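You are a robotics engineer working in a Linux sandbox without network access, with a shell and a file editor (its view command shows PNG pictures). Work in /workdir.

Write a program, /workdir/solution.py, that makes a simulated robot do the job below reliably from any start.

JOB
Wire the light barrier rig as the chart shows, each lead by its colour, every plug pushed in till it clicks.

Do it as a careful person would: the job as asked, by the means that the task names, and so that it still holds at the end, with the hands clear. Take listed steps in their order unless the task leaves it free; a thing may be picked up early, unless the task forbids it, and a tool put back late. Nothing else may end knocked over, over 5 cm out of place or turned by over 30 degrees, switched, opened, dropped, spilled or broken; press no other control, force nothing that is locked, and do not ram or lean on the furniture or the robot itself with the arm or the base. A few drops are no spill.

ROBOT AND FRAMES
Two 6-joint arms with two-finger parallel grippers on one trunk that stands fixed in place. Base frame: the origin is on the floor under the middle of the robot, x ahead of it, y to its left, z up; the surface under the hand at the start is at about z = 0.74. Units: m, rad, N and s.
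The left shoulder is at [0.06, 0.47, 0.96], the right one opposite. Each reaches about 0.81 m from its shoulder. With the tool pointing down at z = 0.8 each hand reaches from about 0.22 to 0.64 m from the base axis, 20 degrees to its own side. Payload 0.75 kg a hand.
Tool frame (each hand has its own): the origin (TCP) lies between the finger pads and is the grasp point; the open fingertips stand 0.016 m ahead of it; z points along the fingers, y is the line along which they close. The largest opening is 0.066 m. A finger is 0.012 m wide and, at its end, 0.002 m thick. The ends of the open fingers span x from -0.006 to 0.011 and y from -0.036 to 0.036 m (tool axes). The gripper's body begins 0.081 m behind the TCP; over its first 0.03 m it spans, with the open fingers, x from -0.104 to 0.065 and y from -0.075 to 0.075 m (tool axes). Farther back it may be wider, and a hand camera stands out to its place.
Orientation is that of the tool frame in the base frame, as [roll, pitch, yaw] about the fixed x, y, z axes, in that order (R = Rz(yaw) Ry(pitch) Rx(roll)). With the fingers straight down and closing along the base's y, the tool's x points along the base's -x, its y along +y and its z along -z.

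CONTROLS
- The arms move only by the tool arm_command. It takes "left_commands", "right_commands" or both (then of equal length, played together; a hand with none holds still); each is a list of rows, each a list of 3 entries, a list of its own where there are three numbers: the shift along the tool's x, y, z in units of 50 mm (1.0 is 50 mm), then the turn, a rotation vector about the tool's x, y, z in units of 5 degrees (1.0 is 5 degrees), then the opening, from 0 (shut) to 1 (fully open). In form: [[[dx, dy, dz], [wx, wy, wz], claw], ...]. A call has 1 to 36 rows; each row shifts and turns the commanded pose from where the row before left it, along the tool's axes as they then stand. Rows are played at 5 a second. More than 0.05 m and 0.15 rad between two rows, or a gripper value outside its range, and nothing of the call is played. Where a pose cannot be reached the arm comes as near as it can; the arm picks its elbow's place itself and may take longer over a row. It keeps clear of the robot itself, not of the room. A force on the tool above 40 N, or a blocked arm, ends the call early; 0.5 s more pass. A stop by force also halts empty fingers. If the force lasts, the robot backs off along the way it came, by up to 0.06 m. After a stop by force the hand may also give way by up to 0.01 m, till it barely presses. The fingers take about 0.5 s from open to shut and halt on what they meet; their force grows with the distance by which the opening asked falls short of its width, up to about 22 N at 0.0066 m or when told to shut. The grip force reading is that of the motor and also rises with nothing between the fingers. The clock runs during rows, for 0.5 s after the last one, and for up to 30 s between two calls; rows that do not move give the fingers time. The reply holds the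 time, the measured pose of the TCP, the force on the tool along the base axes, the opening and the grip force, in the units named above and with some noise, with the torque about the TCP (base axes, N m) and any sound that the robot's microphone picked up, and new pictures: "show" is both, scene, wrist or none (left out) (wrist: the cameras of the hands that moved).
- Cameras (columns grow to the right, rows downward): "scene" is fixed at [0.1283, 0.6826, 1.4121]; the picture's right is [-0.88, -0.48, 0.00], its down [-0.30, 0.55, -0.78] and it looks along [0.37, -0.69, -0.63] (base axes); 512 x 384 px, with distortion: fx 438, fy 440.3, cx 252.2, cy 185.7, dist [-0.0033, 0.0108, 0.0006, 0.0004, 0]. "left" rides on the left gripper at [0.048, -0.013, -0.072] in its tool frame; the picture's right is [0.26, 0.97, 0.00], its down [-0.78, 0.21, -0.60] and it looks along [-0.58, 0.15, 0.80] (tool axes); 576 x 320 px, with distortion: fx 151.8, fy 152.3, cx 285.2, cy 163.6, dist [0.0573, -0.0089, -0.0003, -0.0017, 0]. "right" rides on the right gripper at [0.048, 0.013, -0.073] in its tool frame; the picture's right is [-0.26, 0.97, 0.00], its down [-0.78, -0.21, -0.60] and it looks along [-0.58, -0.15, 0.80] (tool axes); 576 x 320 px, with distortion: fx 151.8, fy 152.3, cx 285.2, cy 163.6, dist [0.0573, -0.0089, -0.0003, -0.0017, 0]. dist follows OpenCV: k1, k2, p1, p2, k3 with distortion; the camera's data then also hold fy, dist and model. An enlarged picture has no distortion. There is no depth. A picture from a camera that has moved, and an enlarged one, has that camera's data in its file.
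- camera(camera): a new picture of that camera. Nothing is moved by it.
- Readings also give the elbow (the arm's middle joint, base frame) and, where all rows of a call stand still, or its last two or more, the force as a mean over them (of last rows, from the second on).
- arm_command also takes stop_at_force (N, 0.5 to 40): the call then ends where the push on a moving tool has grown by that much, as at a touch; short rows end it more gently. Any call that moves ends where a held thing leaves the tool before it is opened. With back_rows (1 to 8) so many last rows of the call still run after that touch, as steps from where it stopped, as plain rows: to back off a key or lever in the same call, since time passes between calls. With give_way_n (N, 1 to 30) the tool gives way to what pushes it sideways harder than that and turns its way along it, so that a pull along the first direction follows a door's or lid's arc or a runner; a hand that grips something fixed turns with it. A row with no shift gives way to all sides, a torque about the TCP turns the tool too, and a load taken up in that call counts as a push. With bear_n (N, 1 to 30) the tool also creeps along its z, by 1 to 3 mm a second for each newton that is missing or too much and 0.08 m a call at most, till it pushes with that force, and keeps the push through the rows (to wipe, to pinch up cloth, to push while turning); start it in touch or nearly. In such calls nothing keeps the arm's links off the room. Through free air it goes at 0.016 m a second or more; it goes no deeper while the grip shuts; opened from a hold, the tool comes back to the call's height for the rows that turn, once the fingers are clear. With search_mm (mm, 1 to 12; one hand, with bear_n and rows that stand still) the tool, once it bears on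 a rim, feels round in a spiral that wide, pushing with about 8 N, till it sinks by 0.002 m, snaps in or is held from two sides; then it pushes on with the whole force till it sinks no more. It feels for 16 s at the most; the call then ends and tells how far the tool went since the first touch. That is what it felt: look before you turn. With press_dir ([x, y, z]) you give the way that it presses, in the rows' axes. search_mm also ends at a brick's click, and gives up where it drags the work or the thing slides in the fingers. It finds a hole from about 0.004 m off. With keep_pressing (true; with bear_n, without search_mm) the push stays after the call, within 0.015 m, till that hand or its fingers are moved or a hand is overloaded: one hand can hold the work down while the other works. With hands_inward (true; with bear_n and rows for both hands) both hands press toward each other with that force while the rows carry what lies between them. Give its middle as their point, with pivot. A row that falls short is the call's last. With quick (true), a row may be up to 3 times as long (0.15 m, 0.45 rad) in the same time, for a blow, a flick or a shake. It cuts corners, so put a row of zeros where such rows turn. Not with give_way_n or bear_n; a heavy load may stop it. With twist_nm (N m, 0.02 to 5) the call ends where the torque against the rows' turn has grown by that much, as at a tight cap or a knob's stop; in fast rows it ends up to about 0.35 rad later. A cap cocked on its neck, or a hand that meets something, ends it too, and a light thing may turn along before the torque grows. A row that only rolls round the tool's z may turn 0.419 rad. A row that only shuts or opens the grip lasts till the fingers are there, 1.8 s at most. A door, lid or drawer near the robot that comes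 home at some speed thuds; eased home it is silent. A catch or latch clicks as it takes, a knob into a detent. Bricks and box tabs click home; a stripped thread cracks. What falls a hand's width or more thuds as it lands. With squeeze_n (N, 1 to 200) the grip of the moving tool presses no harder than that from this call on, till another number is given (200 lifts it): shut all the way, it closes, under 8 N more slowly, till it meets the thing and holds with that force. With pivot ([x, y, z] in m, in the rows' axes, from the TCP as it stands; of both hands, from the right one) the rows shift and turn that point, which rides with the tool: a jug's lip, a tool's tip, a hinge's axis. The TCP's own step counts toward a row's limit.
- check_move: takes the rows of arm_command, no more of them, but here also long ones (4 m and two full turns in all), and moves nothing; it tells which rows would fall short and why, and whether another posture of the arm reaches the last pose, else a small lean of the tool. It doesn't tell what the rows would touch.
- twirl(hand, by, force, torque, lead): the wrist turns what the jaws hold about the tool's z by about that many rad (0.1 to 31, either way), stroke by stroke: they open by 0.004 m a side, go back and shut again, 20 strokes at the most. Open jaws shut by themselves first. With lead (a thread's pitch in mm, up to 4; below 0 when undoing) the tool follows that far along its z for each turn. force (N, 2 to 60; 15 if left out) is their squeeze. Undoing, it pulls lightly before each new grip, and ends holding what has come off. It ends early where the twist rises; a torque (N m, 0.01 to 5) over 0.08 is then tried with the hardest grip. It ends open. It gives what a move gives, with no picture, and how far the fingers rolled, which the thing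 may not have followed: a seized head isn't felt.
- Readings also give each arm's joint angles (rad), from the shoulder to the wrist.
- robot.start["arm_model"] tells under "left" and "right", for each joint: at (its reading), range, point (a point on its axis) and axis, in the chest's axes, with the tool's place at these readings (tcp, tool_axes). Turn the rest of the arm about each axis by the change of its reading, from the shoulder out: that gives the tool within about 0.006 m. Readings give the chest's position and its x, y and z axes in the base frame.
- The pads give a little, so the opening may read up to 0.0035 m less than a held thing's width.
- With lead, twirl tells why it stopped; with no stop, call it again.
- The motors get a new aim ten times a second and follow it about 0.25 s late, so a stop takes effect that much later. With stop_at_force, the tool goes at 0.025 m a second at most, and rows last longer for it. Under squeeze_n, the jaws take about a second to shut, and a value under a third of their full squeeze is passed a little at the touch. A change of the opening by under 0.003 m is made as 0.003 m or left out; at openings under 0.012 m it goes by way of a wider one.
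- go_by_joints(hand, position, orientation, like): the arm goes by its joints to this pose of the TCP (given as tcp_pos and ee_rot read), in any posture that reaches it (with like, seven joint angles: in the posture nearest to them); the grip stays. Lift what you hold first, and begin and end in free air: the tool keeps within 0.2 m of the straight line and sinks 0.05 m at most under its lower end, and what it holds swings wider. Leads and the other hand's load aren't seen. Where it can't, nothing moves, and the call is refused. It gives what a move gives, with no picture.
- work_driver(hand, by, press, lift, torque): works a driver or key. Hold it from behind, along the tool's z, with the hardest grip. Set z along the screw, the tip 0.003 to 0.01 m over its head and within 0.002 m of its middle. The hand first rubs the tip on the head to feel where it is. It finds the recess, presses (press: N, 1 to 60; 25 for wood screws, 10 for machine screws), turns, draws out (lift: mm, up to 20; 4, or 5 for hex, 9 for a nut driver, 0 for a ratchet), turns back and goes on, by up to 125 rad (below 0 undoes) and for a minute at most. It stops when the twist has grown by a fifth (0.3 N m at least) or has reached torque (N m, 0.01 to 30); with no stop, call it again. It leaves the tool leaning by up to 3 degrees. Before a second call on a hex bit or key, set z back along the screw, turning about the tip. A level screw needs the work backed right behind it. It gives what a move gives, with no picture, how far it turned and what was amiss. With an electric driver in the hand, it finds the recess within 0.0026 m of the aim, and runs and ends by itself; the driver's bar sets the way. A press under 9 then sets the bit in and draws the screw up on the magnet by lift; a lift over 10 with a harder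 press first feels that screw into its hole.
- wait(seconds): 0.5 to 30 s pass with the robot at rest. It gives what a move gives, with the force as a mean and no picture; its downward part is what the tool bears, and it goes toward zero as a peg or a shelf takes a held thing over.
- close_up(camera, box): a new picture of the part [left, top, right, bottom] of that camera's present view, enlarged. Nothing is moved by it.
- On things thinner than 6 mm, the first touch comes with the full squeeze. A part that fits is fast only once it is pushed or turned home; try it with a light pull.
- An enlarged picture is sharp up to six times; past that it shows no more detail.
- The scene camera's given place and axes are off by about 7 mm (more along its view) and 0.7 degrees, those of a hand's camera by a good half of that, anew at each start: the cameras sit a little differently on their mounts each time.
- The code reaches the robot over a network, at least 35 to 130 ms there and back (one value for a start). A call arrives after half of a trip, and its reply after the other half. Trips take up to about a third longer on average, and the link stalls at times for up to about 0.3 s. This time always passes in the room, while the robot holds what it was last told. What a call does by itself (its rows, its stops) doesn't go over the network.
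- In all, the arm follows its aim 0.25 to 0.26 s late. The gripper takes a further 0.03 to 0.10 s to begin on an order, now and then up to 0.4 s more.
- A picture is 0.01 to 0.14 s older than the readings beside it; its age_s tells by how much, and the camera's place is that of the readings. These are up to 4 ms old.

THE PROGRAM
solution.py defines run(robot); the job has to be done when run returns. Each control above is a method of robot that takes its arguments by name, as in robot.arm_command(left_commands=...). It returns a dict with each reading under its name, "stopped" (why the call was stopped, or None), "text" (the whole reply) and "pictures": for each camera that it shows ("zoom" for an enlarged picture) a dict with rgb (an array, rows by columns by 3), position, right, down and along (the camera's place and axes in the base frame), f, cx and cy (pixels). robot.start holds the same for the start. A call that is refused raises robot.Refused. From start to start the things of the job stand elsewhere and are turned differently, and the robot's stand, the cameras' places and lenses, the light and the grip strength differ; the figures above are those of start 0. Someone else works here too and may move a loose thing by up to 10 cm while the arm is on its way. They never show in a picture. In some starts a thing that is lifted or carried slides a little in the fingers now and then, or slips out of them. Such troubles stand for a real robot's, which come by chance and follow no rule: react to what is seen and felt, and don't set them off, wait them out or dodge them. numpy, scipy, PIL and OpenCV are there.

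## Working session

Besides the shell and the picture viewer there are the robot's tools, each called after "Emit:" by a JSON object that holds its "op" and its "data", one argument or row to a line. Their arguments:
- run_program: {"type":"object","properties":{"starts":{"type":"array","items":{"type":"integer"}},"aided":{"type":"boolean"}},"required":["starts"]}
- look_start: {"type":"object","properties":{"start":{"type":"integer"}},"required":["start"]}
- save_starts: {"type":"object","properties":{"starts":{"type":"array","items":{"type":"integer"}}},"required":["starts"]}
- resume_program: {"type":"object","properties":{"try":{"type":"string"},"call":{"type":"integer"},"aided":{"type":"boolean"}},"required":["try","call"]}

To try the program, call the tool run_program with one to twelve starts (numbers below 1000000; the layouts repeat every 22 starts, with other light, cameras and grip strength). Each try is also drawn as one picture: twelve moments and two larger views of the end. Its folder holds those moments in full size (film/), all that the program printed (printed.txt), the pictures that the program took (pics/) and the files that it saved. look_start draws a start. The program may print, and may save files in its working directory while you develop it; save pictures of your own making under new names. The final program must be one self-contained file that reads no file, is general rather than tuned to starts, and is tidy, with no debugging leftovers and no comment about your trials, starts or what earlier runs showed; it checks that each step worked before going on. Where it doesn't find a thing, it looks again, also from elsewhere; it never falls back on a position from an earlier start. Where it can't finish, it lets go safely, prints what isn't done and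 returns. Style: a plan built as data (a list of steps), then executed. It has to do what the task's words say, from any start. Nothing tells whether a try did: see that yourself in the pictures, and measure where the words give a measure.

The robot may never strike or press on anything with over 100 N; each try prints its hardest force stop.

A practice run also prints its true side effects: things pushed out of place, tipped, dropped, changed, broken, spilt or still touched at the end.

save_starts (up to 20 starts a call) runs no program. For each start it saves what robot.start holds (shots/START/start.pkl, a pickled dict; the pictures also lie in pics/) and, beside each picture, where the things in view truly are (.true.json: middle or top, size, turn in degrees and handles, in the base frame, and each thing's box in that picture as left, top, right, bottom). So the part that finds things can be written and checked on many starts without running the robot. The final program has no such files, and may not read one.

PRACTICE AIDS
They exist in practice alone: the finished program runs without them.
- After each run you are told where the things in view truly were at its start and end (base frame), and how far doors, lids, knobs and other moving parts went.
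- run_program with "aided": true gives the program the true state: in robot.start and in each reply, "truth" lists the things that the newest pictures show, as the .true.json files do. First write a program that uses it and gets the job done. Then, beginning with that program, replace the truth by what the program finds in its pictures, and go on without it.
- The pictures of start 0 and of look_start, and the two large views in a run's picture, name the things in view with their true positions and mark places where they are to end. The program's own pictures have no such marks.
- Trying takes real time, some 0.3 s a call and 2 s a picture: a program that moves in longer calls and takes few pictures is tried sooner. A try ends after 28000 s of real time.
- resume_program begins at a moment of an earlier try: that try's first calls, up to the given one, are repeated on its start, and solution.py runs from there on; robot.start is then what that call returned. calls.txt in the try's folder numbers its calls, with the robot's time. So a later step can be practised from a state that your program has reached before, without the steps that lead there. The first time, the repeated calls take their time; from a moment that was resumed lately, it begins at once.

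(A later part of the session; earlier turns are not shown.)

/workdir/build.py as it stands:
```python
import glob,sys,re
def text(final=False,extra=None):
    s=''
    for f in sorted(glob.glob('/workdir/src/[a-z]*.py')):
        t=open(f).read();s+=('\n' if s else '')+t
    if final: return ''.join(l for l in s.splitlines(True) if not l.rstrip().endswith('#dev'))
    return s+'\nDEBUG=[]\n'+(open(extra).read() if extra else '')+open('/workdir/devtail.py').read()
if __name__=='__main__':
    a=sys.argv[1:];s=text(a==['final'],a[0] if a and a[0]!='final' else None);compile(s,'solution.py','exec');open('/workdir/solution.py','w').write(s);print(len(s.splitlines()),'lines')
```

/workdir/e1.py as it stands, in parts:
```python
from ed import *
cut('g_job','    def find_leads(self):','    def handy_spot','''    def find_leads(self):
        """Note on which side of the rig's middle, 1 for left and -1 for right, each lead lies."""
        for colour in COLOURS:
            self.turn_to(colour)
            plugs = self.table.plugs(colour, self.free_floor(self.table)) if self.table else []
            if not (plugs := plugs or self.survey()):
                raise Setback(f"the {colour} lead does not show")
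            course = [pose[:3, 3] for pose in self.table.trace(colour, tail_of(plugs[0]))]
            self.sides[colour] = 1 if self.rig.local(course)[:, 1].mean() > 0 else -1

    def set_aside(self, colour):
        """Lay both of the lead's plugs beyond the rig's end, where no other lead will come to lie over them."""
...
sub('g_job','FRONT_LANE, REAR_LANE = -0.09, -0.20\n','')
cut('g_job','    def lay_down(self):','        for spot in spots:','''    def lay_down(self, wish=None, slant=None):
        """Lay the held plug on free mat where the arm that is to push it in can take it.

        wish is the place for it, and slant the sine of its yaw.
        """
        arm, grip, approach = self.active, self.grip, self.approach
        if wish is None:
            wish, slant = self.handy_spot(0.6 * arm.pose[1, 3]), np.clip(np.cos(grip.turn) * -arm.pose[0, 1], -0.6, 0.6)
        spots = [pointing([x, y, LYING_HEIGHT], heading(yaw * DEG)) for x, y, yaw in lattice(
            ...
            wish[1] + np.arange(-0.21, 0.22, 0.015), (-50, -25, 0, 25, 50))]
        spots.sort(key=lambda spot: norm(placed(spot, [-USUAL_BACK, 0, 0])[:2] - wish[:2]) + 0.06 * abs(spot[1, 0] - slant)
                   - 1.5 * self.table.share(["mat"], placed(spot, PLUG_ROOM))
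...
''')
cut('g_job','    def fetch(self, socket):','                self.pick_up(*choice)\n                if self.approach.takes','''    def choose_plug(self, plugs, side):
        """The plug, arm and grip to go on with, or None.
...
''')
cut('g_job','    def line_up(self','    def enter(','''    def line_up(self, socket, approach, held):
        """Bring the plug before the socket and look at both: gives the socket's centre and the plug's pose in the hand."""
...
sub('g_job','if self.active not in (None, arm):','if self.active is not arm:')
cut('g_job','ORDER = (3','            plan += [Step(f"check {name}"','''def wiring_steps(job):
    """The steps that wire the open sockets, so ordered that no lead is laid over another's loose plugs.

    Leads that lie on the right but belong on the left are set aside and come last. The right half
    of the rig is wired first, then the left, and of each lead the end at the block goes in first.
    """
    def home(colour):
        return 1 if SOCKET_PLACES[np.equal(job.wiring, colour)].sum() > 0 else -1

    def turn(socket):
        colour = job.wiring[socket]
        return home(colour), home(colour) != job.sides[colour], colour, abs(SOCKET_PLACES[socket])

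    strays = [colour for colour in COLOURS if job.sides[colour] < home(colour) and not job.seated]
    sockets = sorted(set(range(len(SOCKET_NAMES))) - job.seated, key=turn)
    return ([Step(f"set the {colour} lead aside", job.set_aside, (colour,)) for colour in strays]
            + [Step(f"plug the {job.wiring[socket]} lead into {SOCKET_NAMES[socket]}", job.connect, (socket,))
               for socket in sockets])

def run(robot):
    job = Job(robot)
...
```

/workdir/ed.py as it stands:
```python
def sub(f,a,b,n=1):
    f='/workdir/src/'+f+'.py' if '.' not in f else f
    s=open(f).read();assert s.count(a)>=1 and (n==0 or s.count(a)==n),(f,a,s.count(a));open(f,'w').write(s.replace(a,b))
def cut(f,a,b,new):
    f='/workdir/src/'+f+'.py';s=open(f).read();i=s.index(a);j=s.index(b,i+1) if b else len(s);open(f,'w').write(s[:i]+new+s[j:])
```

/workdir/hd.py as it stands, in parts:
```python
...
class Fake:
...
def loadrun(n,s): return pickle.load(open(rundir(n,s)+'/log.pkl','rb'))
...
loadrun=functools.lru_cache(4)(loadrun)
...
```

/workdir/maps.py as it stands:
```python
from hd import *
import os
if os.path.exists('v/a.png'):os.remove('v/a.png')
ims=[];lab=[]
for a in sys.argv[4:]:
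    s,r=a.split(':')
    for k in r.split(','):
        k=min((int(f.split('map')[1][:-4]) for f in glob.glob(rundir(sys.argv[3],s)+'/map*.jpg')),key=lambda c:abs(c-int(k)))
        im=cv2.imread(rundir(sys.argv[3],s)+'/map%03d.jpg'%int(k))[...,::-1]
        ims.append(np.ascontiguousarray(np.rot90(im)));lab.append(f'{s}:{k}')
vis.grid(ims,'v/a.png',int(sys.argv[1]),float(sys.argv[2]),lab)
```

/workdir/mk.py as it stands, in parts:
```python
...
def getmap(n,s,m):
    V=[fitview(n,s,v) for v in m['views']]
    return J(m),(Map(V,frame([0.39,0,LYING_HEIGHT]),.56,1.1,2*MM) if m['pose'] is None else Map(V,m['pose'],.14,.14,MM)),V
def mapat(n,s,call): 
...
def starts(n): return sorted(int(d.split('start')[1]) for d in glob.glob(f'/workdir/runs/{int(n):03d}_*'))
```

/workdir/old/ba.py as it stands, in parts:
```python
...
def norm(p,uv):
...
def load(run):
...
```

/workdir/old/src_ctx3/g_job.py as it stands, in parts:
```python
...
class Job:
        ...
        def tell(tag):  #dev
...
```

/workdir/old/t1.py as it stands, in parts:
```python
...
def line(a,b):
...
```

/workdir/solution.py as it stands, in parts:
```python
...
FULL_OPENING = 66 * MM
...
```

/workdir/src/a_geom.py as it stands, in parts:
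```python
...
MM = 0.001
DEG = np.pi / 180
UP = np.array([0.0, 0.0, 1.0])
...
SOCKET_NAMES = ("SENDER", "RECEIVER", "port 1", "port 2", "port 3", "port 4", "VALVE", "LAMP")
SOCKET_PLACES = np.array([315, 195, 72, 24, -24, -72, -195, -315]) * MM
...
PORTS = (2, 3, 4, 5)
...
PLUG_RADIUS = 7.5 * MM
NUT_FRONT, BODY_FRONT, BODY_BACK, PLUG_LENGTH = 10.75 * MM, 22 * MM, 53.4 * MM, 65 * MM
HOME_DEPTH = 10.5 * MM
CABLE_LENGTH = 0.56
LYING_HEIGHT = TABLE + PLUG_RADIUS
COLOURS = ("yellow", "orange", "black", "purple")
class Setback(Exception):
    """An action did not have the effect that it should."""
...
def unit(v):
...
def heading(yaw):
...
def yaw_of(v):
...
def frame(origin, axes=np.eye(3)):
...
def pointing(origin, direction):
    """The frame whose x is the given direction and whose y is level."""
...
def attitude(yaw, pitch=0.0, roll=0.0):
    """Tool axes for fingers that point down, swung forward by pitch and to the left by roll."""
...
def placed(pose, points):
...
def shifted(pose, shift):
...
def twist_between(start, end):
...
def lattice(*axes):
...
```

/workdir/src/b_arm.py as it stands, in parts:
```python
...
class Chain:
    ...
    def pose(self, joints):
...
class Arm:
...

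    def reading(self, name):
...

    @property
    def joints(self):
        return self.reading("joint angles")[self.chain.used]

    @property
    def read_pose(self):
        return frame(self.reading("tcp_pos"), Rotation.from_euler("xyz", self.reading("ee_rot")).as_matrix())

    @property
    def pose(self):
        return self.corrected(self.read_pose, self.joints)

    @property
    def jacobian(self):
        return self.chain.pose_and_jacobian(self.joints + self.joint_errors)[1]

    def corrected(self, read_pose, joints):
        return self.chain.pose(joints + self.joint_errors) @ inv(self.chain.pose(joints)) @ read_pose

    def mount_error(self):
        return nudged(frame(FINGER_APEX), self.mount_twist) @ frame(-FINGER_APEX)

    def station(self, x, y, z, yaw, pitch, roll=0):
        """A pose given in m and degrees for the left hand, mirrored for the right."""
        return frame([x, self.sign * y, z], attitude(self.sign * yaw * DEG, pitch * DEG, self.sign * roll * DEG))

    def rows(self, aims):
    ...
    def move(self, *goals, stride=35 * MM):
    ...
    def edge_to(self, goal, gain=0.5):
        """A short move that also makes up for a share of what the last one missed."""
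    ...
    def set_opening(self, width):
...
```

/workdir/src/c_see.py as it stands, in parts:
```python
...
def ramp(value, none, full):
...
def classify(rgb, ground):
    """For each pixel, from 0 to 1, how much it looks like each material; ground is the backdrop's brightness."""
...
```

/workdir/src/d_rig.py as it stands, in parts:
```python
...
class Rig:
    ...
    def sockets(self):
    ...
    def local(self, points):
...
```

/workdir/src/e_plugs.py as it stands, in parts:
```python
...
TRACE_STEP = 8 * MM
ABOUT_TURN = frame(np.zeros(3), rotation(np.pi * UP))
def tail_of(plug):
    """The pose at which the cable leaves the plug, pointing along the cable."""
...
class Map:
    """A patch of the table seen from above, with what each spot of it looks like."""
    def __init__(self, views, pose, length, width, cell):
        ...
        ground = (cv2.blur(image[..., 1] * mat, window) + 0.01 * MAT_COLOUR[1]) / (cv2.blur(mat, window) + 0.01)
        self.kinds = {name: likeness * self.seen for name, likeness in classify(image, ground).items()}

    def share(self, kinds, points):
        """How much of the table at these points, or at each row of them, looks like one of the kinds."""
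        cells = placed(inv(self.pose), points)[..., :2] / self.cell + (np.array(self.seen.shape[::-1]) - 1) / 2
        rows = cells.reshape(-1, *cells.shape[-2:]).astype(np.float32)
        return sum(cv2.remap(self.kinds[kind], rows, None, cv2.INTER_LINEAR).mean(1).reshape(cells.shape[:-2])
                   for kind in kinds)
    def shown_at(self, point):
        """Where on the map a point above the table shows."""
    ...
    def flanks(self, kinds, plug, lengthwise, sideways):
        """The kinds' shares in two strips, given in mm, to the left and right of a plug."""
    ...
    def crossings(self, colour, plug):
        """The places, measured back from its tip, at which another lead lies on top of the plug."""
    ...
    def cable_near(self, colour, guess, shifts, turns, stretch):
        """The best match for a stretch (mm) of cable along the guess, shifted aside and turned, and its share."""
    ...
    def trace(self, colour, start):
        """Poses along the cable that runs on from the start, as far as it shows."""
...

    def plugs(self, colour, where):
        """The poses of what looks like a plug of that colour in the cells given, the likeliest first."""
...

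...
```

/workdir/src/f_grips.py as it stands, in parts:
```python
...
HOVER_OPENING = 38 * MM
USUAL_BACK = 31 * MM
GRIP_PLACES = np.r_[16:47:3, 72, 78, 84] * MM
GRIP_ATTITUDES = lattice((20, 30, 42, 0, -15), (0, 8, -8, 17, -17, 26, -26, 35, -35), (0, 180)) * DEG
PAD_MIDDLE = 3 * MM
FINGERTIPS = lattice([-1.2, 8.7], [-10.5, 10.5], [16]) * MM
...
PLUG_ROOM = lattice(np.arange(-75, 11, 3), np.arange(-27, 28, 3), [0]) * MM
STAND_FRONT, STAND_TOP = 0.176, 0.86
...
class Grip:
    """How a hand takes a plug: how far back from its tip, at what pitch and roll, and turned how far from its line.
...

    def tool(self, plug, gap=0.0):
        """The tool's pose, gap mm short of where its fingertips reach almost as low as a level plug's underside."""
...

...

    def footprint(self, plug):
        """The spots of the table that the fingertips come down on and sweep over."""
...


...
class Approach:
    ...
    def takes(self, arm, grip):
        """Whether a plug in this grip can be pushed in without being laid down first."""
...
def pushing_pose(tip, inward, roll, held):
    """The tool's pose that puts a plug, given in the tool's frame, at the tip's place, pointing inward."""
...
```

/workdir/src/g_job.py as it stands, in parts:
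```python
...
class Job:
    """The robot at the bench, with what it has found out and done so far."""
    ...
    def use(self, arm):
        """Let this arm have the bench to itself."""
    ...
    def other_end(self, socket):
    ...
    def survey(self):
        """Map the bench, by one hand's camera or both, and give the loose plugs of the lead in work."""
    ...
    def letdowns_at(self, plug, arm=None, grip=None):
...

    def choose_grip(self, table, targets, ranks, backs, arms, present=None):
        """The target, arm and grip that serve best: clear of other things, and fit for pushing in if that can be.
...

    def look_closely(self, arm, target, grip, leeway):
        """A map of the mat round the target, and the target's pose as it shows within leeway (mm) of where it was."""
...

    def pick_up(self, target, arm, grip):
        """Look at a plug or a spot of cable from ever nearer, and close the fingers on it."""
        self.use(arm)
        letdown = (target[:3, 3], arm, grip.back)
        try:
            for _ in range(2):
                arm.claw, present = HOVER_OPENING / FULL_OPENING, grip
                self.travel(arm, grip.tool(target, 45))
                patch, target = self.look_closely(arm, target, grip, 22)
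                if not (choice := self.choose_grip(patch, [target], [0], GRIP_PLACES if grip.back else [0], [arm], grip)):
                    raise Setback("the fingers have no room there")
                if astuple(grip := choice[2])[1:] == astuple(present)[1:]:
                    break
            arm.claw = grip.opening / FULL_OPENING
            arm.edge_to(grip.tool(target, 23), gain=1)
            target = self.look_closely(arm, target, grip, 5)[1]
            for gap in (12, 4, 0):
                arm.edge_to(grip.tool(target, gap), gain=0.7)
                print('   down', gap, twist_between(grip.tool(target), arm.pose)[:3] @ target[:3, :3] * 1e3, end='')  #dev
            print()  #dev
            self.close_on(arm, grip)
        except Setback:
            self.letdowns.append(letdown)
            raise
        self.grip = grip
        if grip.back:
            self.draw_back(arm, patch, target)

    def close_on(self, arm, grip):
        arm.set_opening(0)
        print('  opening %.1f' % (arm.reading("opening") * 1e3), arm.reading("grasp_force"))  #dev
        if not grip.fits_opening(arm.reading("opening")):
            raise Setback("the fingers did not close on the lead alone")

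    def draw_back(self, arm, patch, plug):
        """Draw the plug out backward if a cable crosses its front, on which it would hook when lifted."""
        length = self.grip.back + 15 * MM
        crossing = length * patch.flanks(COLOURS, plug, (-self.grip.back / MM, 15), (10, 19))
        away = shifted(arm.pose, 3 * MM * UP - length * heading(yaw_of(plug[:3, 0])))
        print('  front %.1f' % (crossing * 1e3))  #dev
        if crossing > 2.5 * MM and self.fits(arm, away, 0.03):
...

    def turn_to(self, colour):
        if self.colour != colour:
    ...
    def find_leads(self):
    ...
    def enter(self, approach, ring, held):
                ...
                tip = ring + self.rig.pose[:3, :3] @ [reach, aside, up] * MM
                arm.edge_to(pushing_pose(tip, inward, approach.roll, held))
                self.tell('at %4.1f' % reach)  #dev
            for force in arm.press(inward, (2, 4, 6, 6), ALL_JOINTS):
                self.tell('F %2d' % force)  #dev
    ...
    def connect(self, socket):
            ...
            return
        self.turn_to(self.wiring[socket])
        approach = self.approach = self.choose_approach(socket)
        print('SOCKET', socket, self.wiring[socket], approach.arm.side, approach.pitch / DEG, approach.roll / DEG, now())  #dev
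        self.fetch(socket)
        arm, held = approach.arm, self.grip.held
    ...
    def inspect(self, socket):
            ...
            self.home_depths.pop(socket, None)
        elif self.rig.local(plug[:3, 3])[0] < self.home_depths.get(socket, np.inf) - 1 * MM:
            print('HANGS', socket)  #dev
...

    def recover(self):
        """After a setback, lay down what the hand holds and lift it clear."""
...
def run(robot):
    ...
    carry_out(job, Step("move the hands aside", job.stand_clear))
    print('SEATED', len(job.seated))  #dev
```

View /workdir/v/a.png

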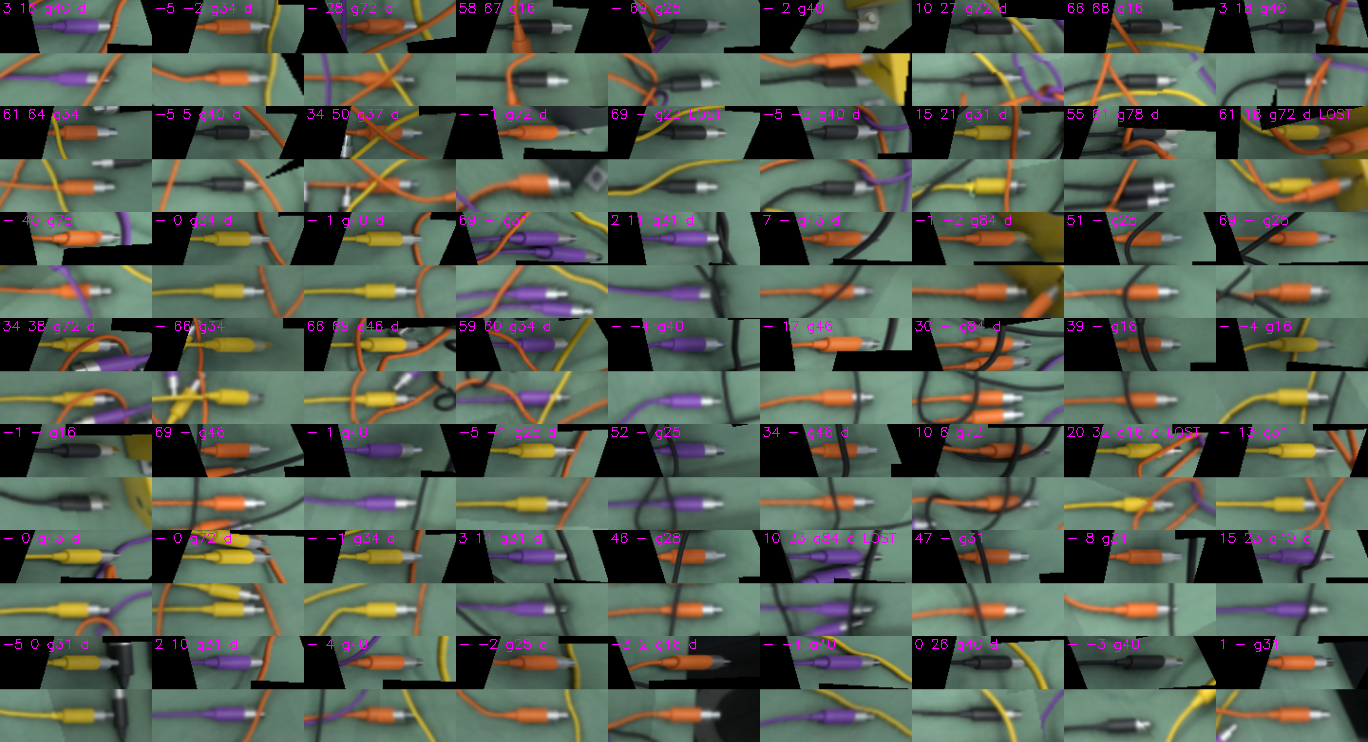

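```bash
cd /workdir && python - <<'EOF'
from ed import *
# ---- grips
cut('f_grips','    def tool(self, plug, gap=0.0):','    def footprint','''    @property
    def on_cable(self):
        return not 0 < self.back < PLUG_LENGTH

    def tool(self, plug, gap=0.0):
        """The tool's pose, gap mm short of where its fingertips reach about as low as a level plug's underside."""
        axes = attitude(yaw_of(plug[:3, 0]) + self.turn, self.pitch, self.roll)
        lowest = ((FINGERTIPS - [PAD_MIDDLE, 0, 0]) @ axes[2]).min()
        depth = (lowest + PLUG_RADIUS + (0.5 if self.on_cable else -1) * MM) / axes[2, 2]
        return frame(placed(plug, [-self.back, 0, 0]) - axes @ [PAD_MIDDLE, 0, depth + gap * MM], axes)

    @property
    def held(self):
        """The plug's pose in the tool's frame, for a grip along its line."""
        return inv(Grip(self.back, self.pitch).tool(np.eye(4)))

    @property
    def opening(self):
        """How wide the fingers stand as they come down."""
        return 17 * MM if self.on_cable else 24 * MM

    def fits_opening(self, opening):
        """Whether the fingers have closed as far as they should."""
        return 0.25 * MM < opening < 7 * MM if self.on_cable else 12 * MM < opening < 15.5 * MM

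''')
# ---- map
sub('e_plugs','''    def plugs(self, colour, where):''','''    def longest_stretch(self, colour, where):
        """Poses along the longest stretch of that cable that shows in the cells given."""
        score = cv2.blur(self.kinds[colour], (3, 3)) * cv2.blur(self.kinds["mat"], (11, 11)) ** 2 * where
        courses = []
        for _ in range(3):
            spot = self.grid[np.unravel_index(score.argmax(), score.shape)]
            seed = self.cable_near(colour, frame(spot), [0], np.arange(-90, 90, 5), (-12, 13))[0]
            courses.append(self.trace(colour, self.trace(colour, seed)[-1] @ ABOUT_TURN))
            score[norm(self.grid - spot, axis=-1) < 0.08] = 0
        return max(courses, key=len)

    def plugs(self, colour, where):''')
# ---- job
cut('g_job','    def choose_grip(','    def look_closely','''    def overhung(self, point):
        """Whether a seated plug, or the cable that slopes down from it, is above this spot of the mat."""
        x, y, _ = self.rig.local(point)
        return x > -0.115 and any(abs(y - SOCKET_PLACES[socket]) < 18 * MM for socket in self.seated)

    def choose_grip(self, table, targets, ranks, backs, arms, present=None):
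        """The target, arm and grip that serve best: clear of other things, and fit for pushing in if that can be.

        ranks tell how much less each target is wanted. A plug is gripped only behind any lead that
        lies across it, which would else hook on the fingers. None if no grip will do.
        """
        options = []
        for (target, rank), back in itertools.product(zip(targets, ranks), backs):
            if back and (table.crossings(self.colour, target) > back - 8 * MM).any():
                continue
            clutter = 1 - table.share(["mat"], Grip(back, 0).footprint(target))
            risk = 8 * clutter + 1.6 * self.overhung(placed(target, [-back, 0, 0])) + 0.4 * self.letdowns_at(target)
            for arm, angles in itertools.product(arms, GRIP_ATTITUDES):
                grip = Grip(back, *angles)
                doubt = risk + 0.8 * self.letdowns_at(target, arm, grip)
                cost = (rank + doubt + (not self.approach.takes(arm, grip)) - 0.3 * arm.sign * target[1, 3]
                        + min(1e3 * (back - USUAL_BACK) ** 2, 10 * back) + 0.1 * abs(grip.turn) + 0.4 * abs(grip.roll)
                        + 0.4 * abs(grip.pitch - (0 if grip.on_cable else self.approach.pitch))
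                        + (2 * norm(angles - astuple(present)[1:]) if present else 0))
                if doubt < 1.6 + 0.2 * len(self.laid) + 0.3 * bool(present):
                    options.append((cost, target, arm, grip))
        for cost, target, arm, grip in sorted(options, key=lambda option: option[0]):
            if self.fits(arm, grip.tool(target)) and self.fits(arm, grip.tool(target, 45), 0.03):
                print('  grip', arm.side, 'cost %.2f' % cost, np.array([grip.back * 1e3, grip.pitch / DEG, grip.roll / DEG, grip.turn / DEG]), 'clutter %.2f' % (1 - table.share(["mat"], grip.footprint(target))))  #dev
                return target, arm, grip
        return None

''')
cut('g_job','    def pick_up(','    def turn_to','''    def pick_up(self, target, arm, grip):
        """Look at a plug or a spot of cable from ever nearer and grip it; tells whether the fingers had room."""
        self.use(arm)
        self.letdowns.append((target[:3, 3], arm, grip.back))
        for _ in range(2):
            arm.claw, present = HOVER_OPENING / FULL_OPENING, grip
            self.travel(arm, grip.tool(target, 45))
            patch, target = self.look_closely(arm, target, grip, 22)
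            if not (choice := self.choose_grip(patch, [target], [0], GRIP_PLACES if grip.back else [0], [arm], grip)):
                print('NOROOM')  #dev
                return False
            if astuple(grip := choice[2])[1:] == astuple(present)[1:]:
                break
        arm.claw = grip.opening / FULL_OPENING
        arm.edge_to(grip.tool(target, 23), gain=1)
        target = self.look_closely(arm, target, grip, 5)[1]
        for gap in (12, 4, 0):
            arm.edge_to(grip.tool(target, gap), gain=0.7)
            print('   down', gap, twist_between(grip.tool(target), arm.pose)[:3] @ target[:3, :3] * 1e3, end='')  #dev
        print()  #dev
        self.close_on(arm, grip)
        self.letdowns.pop()
        if grip.back and (patch.crossings(self.colour, target).size
                          or patch.flanks(COLOURS, target, (-grip.back / MM, 15), (10, 19)).min() > 0.04):
            self.draw_back(arm, target, grip.back + 15 * MM)
        return True

    def close_on(self, arm, grip):
        arm.set_opening(0)
        print('  opening %.1f' % (arm.reading("opening") * 1e3), arm.reading("grasp_force"))  #dev
        if not grip.fits_opening(arm.reading("opening")):
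            raise Setback("the fingers did not close on the lead alone")
        self.grip = grip

    def draw_back(self, arm, target, length):
        """Draw the held end backward, out from under leads on which it would hook when lifted."""
        aways = (shifted(arm.pose, 4 * MM * UP - part * heading(yaw_of(target[:3, 0]))) for part in np.linspace(length, 0, 6))
        if (away := next((away for away in aways if self.fits(arm, away, 0.03)), None)) is not None:
            print('DRAW%d' % (1e3 * norm(away[:3, 3] - arm.pose[:3, 3])))  #dev
            arm.move(away, stride=12 * MM)

    def follow_lead(self, plug, boots):
        """Poses along the cable from its loose end on, each pointing to that end, and how much is hidden there."""
        if plug is not None:
            return [pose @ ABOUT_TURN for pose in self.table.trace(self.colour, tail_of(plug))], 0.0
        course = self.table.trace(self.colour, pointing(self.table.shown_at(boots[0]), -self.rig.inward)) if boots else []
        if len(course) * TRACE_STEP < 0.15:
            course = self.table.longest_stretch(self.colour, self.free_floor(self.table))
            if course[0][0, 3] < course[-1][0, 3]:
                course = [pose @ ABOUT_TURN for pose in course[::-1]]
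        return course[::-1], (CABLE_LENGTH - len(course) * TRACE_STEP) / self.loose_ends

    def tug(self, plug):
        """Take the cable, and drag its loose end into the open from where it is hidden (plug is None) or hemmed in."""
        boots = [self.rig.sockets[socket] - (PLUG_LENGTH - HOME_DEPTH) * self.rig.inward
                 for socket in self.seated if self.wiring[socket] == self.colour]
        course, hidden = self.follow_lead(plug, boots)
        lengths = np.arange(len(course)) * TRACE_STEP
        print('TUG', len(course), '%.2f' % hidden)  #dev
        if not (choice := self.choose_grip(self.table, course[3:40:2], 5 * lengths[3:40:2], [0], self.arms)):
            raise Setback(f"no hand can get at the {self.colour} lead")
        target, arm, grip = choice
        tail = hidden + next(length for pose, length in zip(course, lengths) if pose is target)
        end, wish = course[0][:3, 3], self.handy_spot(course[0][1, 3])

        def dragged(goal):
            """Where the plug comes to lie: a short tail keeps its direction, a long one trails."""
            direction = unit(0.08 * target[:3, 0] + tail ** 2 / 0.08 * unit(end - goal))
            return pointing(goal + (tail + PLUG_LENGTH) * direction, direction)

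        def cost(goal):
            slack = max(0, tail + 0.05 - norm(end - goal))
            strain = sum(max(0, norm(boot - goal) + tail + 0.04 - CABLE_LENGTH) for boot in boots)
            return (norm(placed(dragged(goal), [-USUAL_BACK, 0, 0]) - wish) + 3 * slack + 20 * strain
                    - self.table.share(["mat", self.colour], placed(dragged(goal), PLUG_ROOM)))

        goals = sorted(lattice(np.arange(0.24, self.rig.pose[0, 3] - 0.07, 0.02), np.arange(-0.44, 0.45, 0.02), [LYING_HEIGHT]), key=cost)
        tools = (shifted(grip.tool(target, 12), goal - target[:3, 3]) for goal in goals)
        if (tool := next((tool for tool in tools if self.fits(arm, tool, 0.15)), None)) is None or not self.pick_up(*choice):
            raise Setback("there is no room to pull the lead")
        print('PULL', (target[:2, 3] * 1e3).astype(int), (tool[:2, 3] * 1e3).astype(int), '%.2f' % tail)  #dev
        self.laid.append(dragged(tool[:3, 3])[:3, 3])
        self.draw_back(arm, target, PLUG_LENGTH + 10 * MM)
        hoist = [frame(boot - 30 * MM * self.rig.inward + min(0.26, CABLE_LENGTH - tail - 0.03) * UP, tool[:3, :3])
                 for boot in boots if hidden > 0.15]
        arm.move(arm.pose @ frame([0, 0, -60 * MM]), *hoist, tool @ frame([0, 0, -45 * MM]), tool, stride=15 * MM)
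        self.let_go()

''')
cut('g_job','    def find_leads(','    def handy_spot','''    def find_leads(self):
        """Note on which side of the rig's middle, 1 for left and -1 for right, each lead lies."""
        for colour in COLOURS:
            self.turn_to(colour)
            if not (self.table and self.table.plugs(colour, self.free_floor(self.table))):
                self.survey()
            course = [pose[:3, 3] for pose in self.table.longest_stretch(colour, self.free_floor(self.table))]
            self.sides[colour] = 1 if self.rig.local(course)[:, 1].mean() > 0 else -1
        print('SIDES', list(self.sides.values()))  #dev

''')
cut('g_job','    def lay_down(','        spots.sort(','''    def lay_down(self):
        """Lay the held plug on free mat where the arm that is to push it in can take it."""
        arm, grip, approach = self.active, self.grip, self.approach
        wish = self.handy_spot(0.6 * arm.pose[1, 3])
        slant = np.clip(np.cos(grip.turn) * -arm.pose[0, 1], -0.6, 0.6)
        spots = [pointing([x, y, LYING_HEIGHT], heading(yaw * DEG)) for x, y, yaw in lattice(
            np.arange(0.32, self.rig.pose[0, 3] - 0.06, 0.015), np.arange(-0.24, 0.25, 0.015), (-50, -25, 0, 25, 50))]
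''')
cut('g_job','    def choose_plug(','    def line_up','''    def rank_plugs(self, plugs, socket):
        """The loose plugs in the order in which they suit the socket.

        Of two loose ends the left one goes to the left socket, so that the lead is not twisted; but
        an end that lies close to the robot's stand is seen to first, lest it be pushed under it.
        """
        if len(plugs) < 2:
            return plugs
        if self.laid:
            return sorted(plugs, key=lambda plug: norm(plug[:3, 3] - self.laid[-1]))
        middle, hindmost = np.mean([plug[:3, 3] for plug in plugs], axis=0), min(plugs, key=lambda plug: plug[0, 3])
        if hindmost[0, 3] < STAND_FRONT + 0.06 and len(self.letdowns) < 3:
            return [hindmost]
        return sorted(plugs, key=lambda plug: (plug[:3, 3] - middle) @ plug[:3, 1], reverse=socket < self.other_end(socket))

    def fetch(self, socket):
        """Get a plug for the socket into the hand that is to push it in, by way of the mat if need be."""
        for _ in range(5):
            plugs = self.rank_plugs(self.survey(), socket)
            choice = self.choose_grip(self.table, plugs, 1.5 * np.arange(len(plugs)), GRIP_PLACES, self.arms)
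            if not choice:
                self.tug(plugs[0] if plugs else None)
            elif not self.pick_up(*choice):
                self.tug(choice[0])
            elif not self.approach.takes(self.active, self.grip):
                self.lay_down()
            else:
                return
        raise Setback("the plug does not come to lie where it can be gripped well")

''')
sub('g_job','''                arm.edge_to(pushing_pose(tip, inward, approach.roll, held))
                self.tell('at %4.1f' % reach)  #dev
''','''                for _ in range(3 if reach == -4 else 1):
                    arm.edge_to(pushing_pose(tip, inward, approach.roll, held))
                    if norm(np.cross((arm.pose @ held)[:3, 3] - tip, inward)) < 1.1 * MM:
                        break
                self.tell('at %4.1f' % reach)  #dev
''')
cut('g_job','''        arm.set_opening(0)
        if not grip.fits_opening(arm.reading("opening")):
            raise Setback("the fingers did not close on the plug alone")''','    def recover','''        self.close_on(arm, grip)
        if self.push_home(arm, range(4, 21, 2)):
            return self.note_seated(socket, approach)
        if np.isinf(self.home_depths[socket]):
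            raise Setback("the plug did not click")
        self.let_go()
        plug = self.plug_in(socket, approach)
        if plug is None or self.rig.local(plug[:3, 3])[0] < self.home_depths[socket] - 1.5 * MM:
            self.home_depths[socket] = np.inf
            raise Setback("the plug does not go home")
        self.seated.add(socket)

''')
sub('g_job','''        approach = self.choose_approach(socket)
        if (plug := self.plug_in(socket, approach)) is None:
            print('EMPTY', socket)  #dev''','''        self.turn_to(self.wiring[socket])
        approach = self.approach = self.choose_approach(socket)
        if (plug := self.plug_in(socket, approach)) is None:
            print('EMPTY', socket)  #dev''')
sub('g_job','self.home_depths.get(socket, np.inf) - 1 * MM','self.home_depths.setdefault(socket, np.inf) - 1 * MM')
cut('g_job','def wiring_steps','def run(','''def wiring_steps(job):
    """The steps that wire the open sockets, so ordered that few loose plugs get covered by finished leads.

    The right half of the rig comes first, and in each half the lead that already lies there. Such a
    lead begins at the block; one that is fetched from the other side begins at its device.
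    """
    def turn(socket):
        colour = job.wiring[socket]
        home = 1 if SOCKET_PLACES[[socket, job.other_end(socket)]].sum() > 0 else -1
        stray = home != job.sides[colour]
        return home, stray, colour, (socket in PORTS) == stray

    return [Step(f"plug the {job.wiring[socket]} lead into {SOCKET_NAMES[socket]}", job.connect, (socket,), tries=4)
            for socket in sorted(set(range(len(SOCKET_NAMES))) - job.seated, key=turn)]


''')
sub('g_job','''    print('SEATED', len(job.seated))  #dev''','''    if missing := [name for socket, name in enumerate(SOCKET_NAMES) if socket not in job.seated]:
        print("Not done: no plug is home in", ", ".join(missing))
    print('SEATED', len(job.seated))  #dev''')
sub('/workdir/mk.py',"Map(V,frame([0.39,0,LYING_HEIGHT]),.56,1.1,2*MM)","Map(V,frame([0.39,m['rig'][1,3],LYING_HEIGHT]),.56,1.2,2*MM)")
EOF
cat > t13.py <<'EOF'
from mk import *
for n in (24,26):
  for s in starts(n):
    m=loadrun(n,s)[2][0];j,T,V=getmap(n,s,m);o=[];t=time.time()
    for c in COLOURS:
        co=T.longest_stretch(c,j.free_floor(T));o.append('%s %d %.2f'%(c[0],len(co),j.rig.local([p[:3,3] for p in co])[:,1].mean()))
    print(n,s,o,'%.1f'%(time.time()-t))
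for n,s,c,col in ((24,21,362,'black'),(24,14,660,'black'),(26,21,693,'orange')):
    m,j,T,V=mapat(n,s,c);co=T.longest_stretch(col,j.free_floor(T));print(len(co),co[0][:2,3],co[-1][:2,3])
EOF
python t13.py; python maps.py 3 0.75 24 21:362 14:660 14:628
```

```text
24 0 ['y 70 0.29', 'o 70 -0.14', 'b 70 0.31', 'p 34 -0.21'] 1.6
24 1 ['y 70 0.31', 'o 70 -0.25', 'b 38 0.18', 'p 70 -0.11'] 1.8
24 3 ['y 70 0.32', 'o 70 -0.18', 'b 70 0.29', 'p 70 -0.28'] 2.1
24 5 ['y 70 0.32', 'o 70 -0.19', 'b 70 0.21', 'p 70 -0.31'] 1.8
24 6 ['y 70 0.17', 'o 70 -0.28', 'b 70 0.24', 'p 70 -0.23'] 1.9
24 7 ['y 70 0.14', 'o 33 -0.23', 'b 70 0.28', 'p 70 -0.24'] 1.8
24 8 ['y 70 0.20', 'o 70 -0.31', 'b 70 0.30', 'p 70 -0.17'] 1.7
24 10 ['y 70 0.24', 'o 70 -0.31', 'b 70 0.22', 'p 70 -0.24'] 1.9
24 14 ['y 70 0.28', 'o 70 -0.25', 'b 70 0.25', 'p 70 -0.18'] 1.7
24 19 ['y 70 0.28', 'o 70 -0.14', 'b 70 0.35', 'p 70 -0.26'] 1.8
24 20 ['y 70 0.27', 'o 70 -0.27', 'b 70 0.20', 'p 70 -0.29'] 1.9
24 21 ['y 70 0.24', 'o 37 -0.14', 'b 70 0.27', 'p 70 -0.35'] 1.8
26 0 ['y 70 0.28', 'o 70 -0.14', 'b 4 0.17', 'p 70 -0.23'] 1.6
26 1 ['y 70 0.30', 'o 70 -0.26', 'b 30 0.16', 'p 70 -0.11'] 1.7
26 3 ['y 70 0.32', 'o 70 -0.19', 'b 31 0.27', 'p 70 -0.30'] 2.0
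26 4 ['y 70 0.21', 'o 70 -0.15', 'b 35 0.21', 'p 33 -0.33'] 1.5
26 5 ['y 70 0.31', 'o 70 -0.20', 'b 35 0.18', 'p 70 -0.31'] 1.7
26 7 ['y 70 0.14', 'o 70 -0.24', 'b 25 -0.60', 'p 70 -0.25'] 1.7
26 10 ['y 70 0.24', 'o 70 -0.32', 'b 24 -0.60', 'p 70 -0.25'] 1.7
26 13 ['y 70 0.32', 'o 70 -0.19', 'b 6 0.21', 'p 70 -0.09'] 1.5
26 14 ['y 70 0.27', 'o 70 -0.25', 'b 33 0.21', 'p 70 -0.18'] 1.7
26 21 ['y 70 0.24', 'o 70 -0.16', 'b 31 0.23', 'p 70 -0.35'] 1.7
70 [0.456 0.05 ] [ 0.326 -0.002]
66 [ 0.664 -0.588] [ 0.15  -0.586]
39 [0.463 0.128] [0.18  0.222]
```

View /workdir/v/a.png

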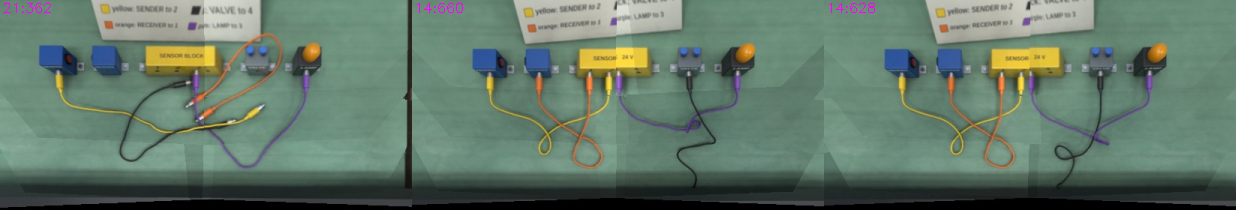

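```bash
cd /workdir && python - <<'EOF'
from ed import *
sub('e_plugs','''        score = cv2.blur(self.kinds[colour], (3, 3)) * cv2.blur(self.kinds["mat"], (11, 11)) ** 2 * where
        courses = []
''','''        amid_mat = cv2.morphologyEx(self.kinds["mat"], cv2.MORPH_CLOSE, np.ones((5, 5)))
        score, courses = cv2.blur(self.kinds[colour] * amid_mat, (5, 5)) * self.kinds[colour] * where, []
''')
cut('g_job','    def find_leads(','    def handy_spot','''    def find_leads(self):
        """Note on which side of the rig's middle, 1 for left and -1 for right, each lead lies."""
        for colour in COLOURS:
            self.turn_to(colour)
            plugs = self.table and self.table.plugs(colour, self.free_floor(self.table)) or self.survey()
            course, _ = self.follow_lead(plugs[0] if plugs else None)
            self.sides[colour] = 1 if self.rig.local(np.mean(course, axis=0)[:3, 3])[1] > 0 else -1
        print('SIDES', list(self.sides.values()))  #dev

''')
sub('g_job','''    def follow_lead(self, plug, boots):''','''    def follow_lead(self, plug):''')
sub('g_job','''        course = self.table.trace(self.colour, pointing(self.table.shown_at(boots[0]), -self.rig.inward)) if boots else []
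''','''        course = [pose for boot in self.boots
                  for pose in self.table.trace(self.colour, pointing(self.table.shown_at(boot), -self.rig.inward))]
''')
sub('g_job','''        boots = [self.rig.sockets[socket] - (PLUG_LENGTH - HOME_DEPTH) * self.rig.inward
                 for socket in self.seated if self.wiring[socket] == self.colour]
        course, hidden = self.follow_lead(plug, boots)
''','''        course, hidden = self.follow_lead(plug)
''')
sub('g_job','for boot in boots','for boot in self.boots',2)
sub('g_job','''    @property
    def loose_ends(self):
        return 2 - sum(self.wiring[socket] == self.colour for socket in self.seated)
''','''    @property
    def boots(self):
        """Where the cable of the lead in work leaves its seated plugs."""
        return [self.rig.sockets[socket] - (PLUG_LENGTH - HOME_DEPTH) * self.rig.inward
                for socket in self.seated if self.wiring[socket] == self.colour]

    @property
    def loose_ends(self):
        return 2 - len(self.boots)
''')
EOF
python t13.py | awk '{print}' | tail -14; python build.py
```

```text
24 21 ['y 70 0.24', 'o 36 -0.14', 'b 70 0.27', 'p 70 -0.35'] 1.7
26 0 ['y 70 0.28', 'o 70 -0.14', 'b 4 0.17', 'p 70 -0.23'] 1.6
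26 1 ['y 70 0.30', 'o 70 -0.26', 'b 30 0.16', 'p 70 -0.11'] 1.6
26 3 ['y 70 0.31', 'o 70 -0.19', 'b 28 0.24', 'p 70 -0.30'] 1.6
26 4 ['y 70 0.21', 'o 70 -0.15', 'b 11 0.13', 'p 36 -0.34'] 1.4
26 5 ['y 70 0.31', 'o 70 -0.20', 'b 36 0.19', 'p 70 -0.31'] 1.6
26 7 ['y 70 0.14', 'o 70 -0.24', 'b 28 0.24', 'p 70 -0.25'] 1.8
26 10 ['y 70 0.24', 'o 70 -0.32', 'b 24 -0.60', 'p 70 -0.25'] 1.7
26 13 ['y 70 0.32', 'o 70 -0.19', 'b 6 0.21', 'p 70 -0.09'] 1.6
26 14 ['y 70 0.27', 'o 70 -0.25', 'b 33 0.21', 'p 70 -0.18'] 1.6
26 21 ['y 70 0.24', 'o 70 -0.16', 'b 31 0.24', 'p 70 -0.35'] 1.4
70 [0.455 0.052] [ 0.326 -0.004]
65 [ 0.661 -0.588] [ 0.154 -0.585]
39 [0.465 0.127] [0.182 0.221]
1586 lines
```

```bash
cd /workdir && python - <<'EOF'
from ed import *
sub('g_job','''            course = self.table.longest_stretch(self.colour, self.free_floor(self.table))
''','''            on_mat = self.free_floor(self.table) & (abs(self.rig.local(self.table.grid)[..., 1]) < 0.55)
            course = self.table.longest_stretch(self.colour, on_mat)
''')
EOF
python build.py; cat > t7.py <<'EOF'
from mk import *
def job(n,s,c,socket):
    m,j,T,V=mapat(n,s,c);L=loadrun(n,s)[0];rb=Fake(L[0][2]);J0=Job(rb);J0.rig=j.rig;J0.seated=j.seated;J0.wiring=j.wiring;J0.table=T;J0.colour=J0.wiring[socket];J0.approach=J0.choose_approach(socket)
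    J0.pick_up=lambda *a:True;J0.let_go=lambda:None
    for a in J0.arms:a.move=lambda *a,**k:print('move',[(p[:3,3]*1e3).astype(int).tolist() for p in a])
    return J0,T.plugs(J0.colour,J0.free_floor(T))
if __name__=='__main__':
  for n,s,c,k in ((24,21,362,6),(24,14,660,5),(26,21,693,1),(24,1,425,1),(24,5,393,1)):
    J0,P=job(n,s,c,k);P=J0.rank_plugs(P,k);t=time.time()
    print(s,c,[p[:2,3] for p in P],J0.choose_grip(J0.table,P,[0,1.5],GRIP_PLACES,J0.arms) is None,'%.1f'%(time.time()-t))
    try: J0.tug(P[0] if P else None);print(J0.laid,'%.1f'%(time.time()-t))
    except Setback as e: print(e)
  J0.survey=lambda:[];J0.seated=set();J0.table=getmap(24,5,loadrun(24,5)[2][0])[1];J0.find_leads();print([s.arguments for s in wiring_steps(J0)])
EOF
python t7.py
```

```text
1587 lines
21 362 [] True 0.0
TUG 70 0.00
  grip left cost 1.64 [0. 0. 0. 0.] clutter 0.00
PULL [291 124] [341 237] 0.14
DRAW75
move [[257, 247, 1091]]
move [[301, 184, 1147], [341, 237, 812], [341, 237, 767]]
[array([0.363, 0.038, 0.755])] 0.5
14 660 [] True 0.0
TUG 10 0.48
  grip right cost 1.42 [ 0. 30.  0.  0.] clutter 0.02
PULL [ 197 -207] [ 348 -180] 0.50
DRAW75
move [[404, -131, 1059]]
move [[330, -124, 1115], [382, -185, 802], [370, -182, 807], [348, -180, 768]]
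[array([-0.213, -0.249,  0.703])] 0.4
21 693 [] True 0.0
TUG 34 0.29
  grip left cost 1.42 [ 0. 30.  0.  0.] clutter 0.02
PULL [206 218] [268   0] 0.31
DRAW75
move [[375, 179, 1091]]
move [[301, 184, 1147], [387, 131, 994], [290, -2, 807], [268, 0, 768]]
[array([0.113, 0.341, 0.737])] 0.2
1 425 [array([ 0.394, -0.081]), array([ 0.422, -0.109])] True 0.0
TUG 29 0.00
  grip right cost 1.88 [  0. -15.   0.   0.] clutter 0.00
PULL [ 227 -222] [ 248 -399] 0.17
DRAW75
move [[259, -109, 1000]]
move [[335, -108, 1056], [259, -399, 810], [248, -399, 766]]
[array([ 0.379, -0.207,  0.753])] 0.9
  grip right cost 2.65 [84.  0.  0.  0.] clutter 0.10
5 393 [array([ 0.461, -0.01 ]), array([ 0.503, -0.03 ])] False 0.0
TUG 70 0.00
  grip right cost 1.13 [0. 0. 0. 0.] clutter 0.00
PULL [428 -92] [361  22] 0.02
DRAW75
move [[243, -165, 1080]]
move [[272, -95, 1136], [361, 22, 812], [361, 22, 767]]
[array([0.402, 0.102, 0.766])] 0.2
SIDES [1, -1, 1, -1]
[(4,), (7,), (6,), (5,), (3,), (0,), (1,), (2,)]
```

```bash
cd /workdir && cat > t14.py <<'EOF'
from mk import *
ims=[]
for n,s,c in ((24,14,660),(24,7,503),(24,19,646),(24,5,479)):
    m,j,T,V=mapat(n,s,c);im=T.image
    mat=classify(im,255)["mat"]*T.seen
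    ground=cv2.morphologyEx(im[...,1],cv2.MORPH_CLOSE,np.ones((7,7)))
    k=ramp(im.max(-1)/(ground+1),0.8,0.6)
    for x in (np.clip(im,0,255),np.dstack([T.kinds['black']*255,T.kinds['mat']*100,0*k]),np.dstack([k*255]*3)):
        ims.append(np.ascontiguousarray(np.rot90(x.astype(np.uint8)[::-1]))[:,100:500])
vis.grid(ims,'v/a.png',3,0.9,['']*len(ims))
EOF
python t14.py
```

```text
(no output)
```

View /workdir/v/a.png

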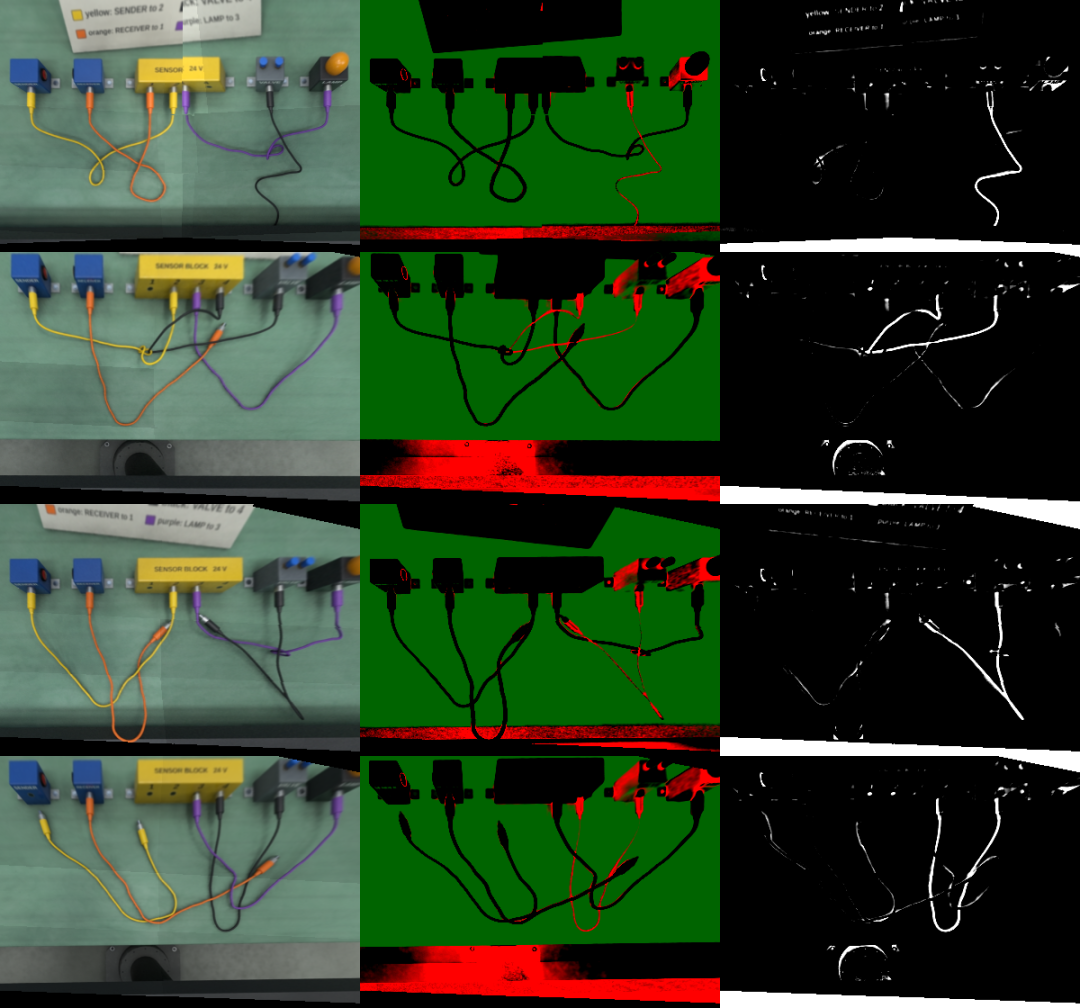

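```bash
cd /workdir && cat > t15.py <<'EOF'
from mk import *
O={}
for n in (24,):
  for s in starts(n):
    for m in loadrun(n,s)[2]:
        if m['pose'] is None and m['colour']=='black':
            j,T,V=getmap(n,s,m);O[n,s,m['call']]=[tuple((p[:2,3]*1e3).round()) for p in T.plugs('black',j.free_floor(T))]
if sys.argv[1]=='a': pickle.dump(O,open('v/o.pkl','wb'))
else:
    A=pickle.load(open('v/o.pkl','rb'));print(len(O))
    for k in O:
        if len(O[k])!=len(A[k]) or (O[k] and abs(np.array(sorted(O[k]))-sorted(A[k])).max()>6): print(k,np.array(A[k]).tolist(),np.array(O[k]).tolist())
EOF
python t15.py a; python - <<'EOF'
from ed import *
sub('e_plugs','''        self.kinds = {name: likeness * self.seen for name, likeness in classify(image, ground).items()}
''','''        self.kinds = {name: likeness * self.seen for name, likeness in classify(image, ground).items()}
        # From afar the black cable takes on the mat's hue, and shows only as a thin dark line.
        light = image.max(-1)
        around = np.minimum(cv2.morphologyEx(light, cv2.MORPH_CLOSE, np.ones((7, 7))), ground) + 1
        line = ramp(light / around, 0.7, 0.55) * self.seen * (sum(self.kinds[c] for c in COLOURS if c != "black") < 0.1)
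        self.kinds.update(black=np.maximum(self.kinds["black"], line), mat=self.kinds["mat"] * (1 - line))
''')
EOF
python t15.py b; python t7.py | head -18
```

```text
87
(24, 1, 288) [[443.0, 20.0]] [[443.0, 20.0], [482.0, 37.0]]
(24, 14, 337) [[344.0, -42.0]] [[344.0, -42.0], [440.0, 15.0]]
(24, 14, 347) [[344.0, -40.0]] [[346.0, -37.0], [440.0, 15.0]]
21 362 [] True 0.0
TUG 70 0.00
  grip left cost 1.88 [0. 0. 0. 0.] clutter 0.00
PULL [294 122] [341 297] 0.18
DRAW75
move [[257, 247, 1091]]
move [[301, 184, 1147], [341, 297, 812], [341, 297, 767]]
[array([0.36 , 0.05 , 0.755])] 0.7
14 660 [] True 0.0
TUG 46 0.19
  grip right cost 1.35 [ 0. 30.  0.  0.] clutter 0.01
PULL [ 197 -207] [248  20] 0.22
DRAW75
move [[404, -124, 1059]]
move [[330, -124, 1115], [382, -185, 1036], [270, 20, 807], [248, 20, 768]]
[array([ 0.128, -0.233,  0.745])] 0.5
21 693 [] True 0.0
TUG 34 0.29
```

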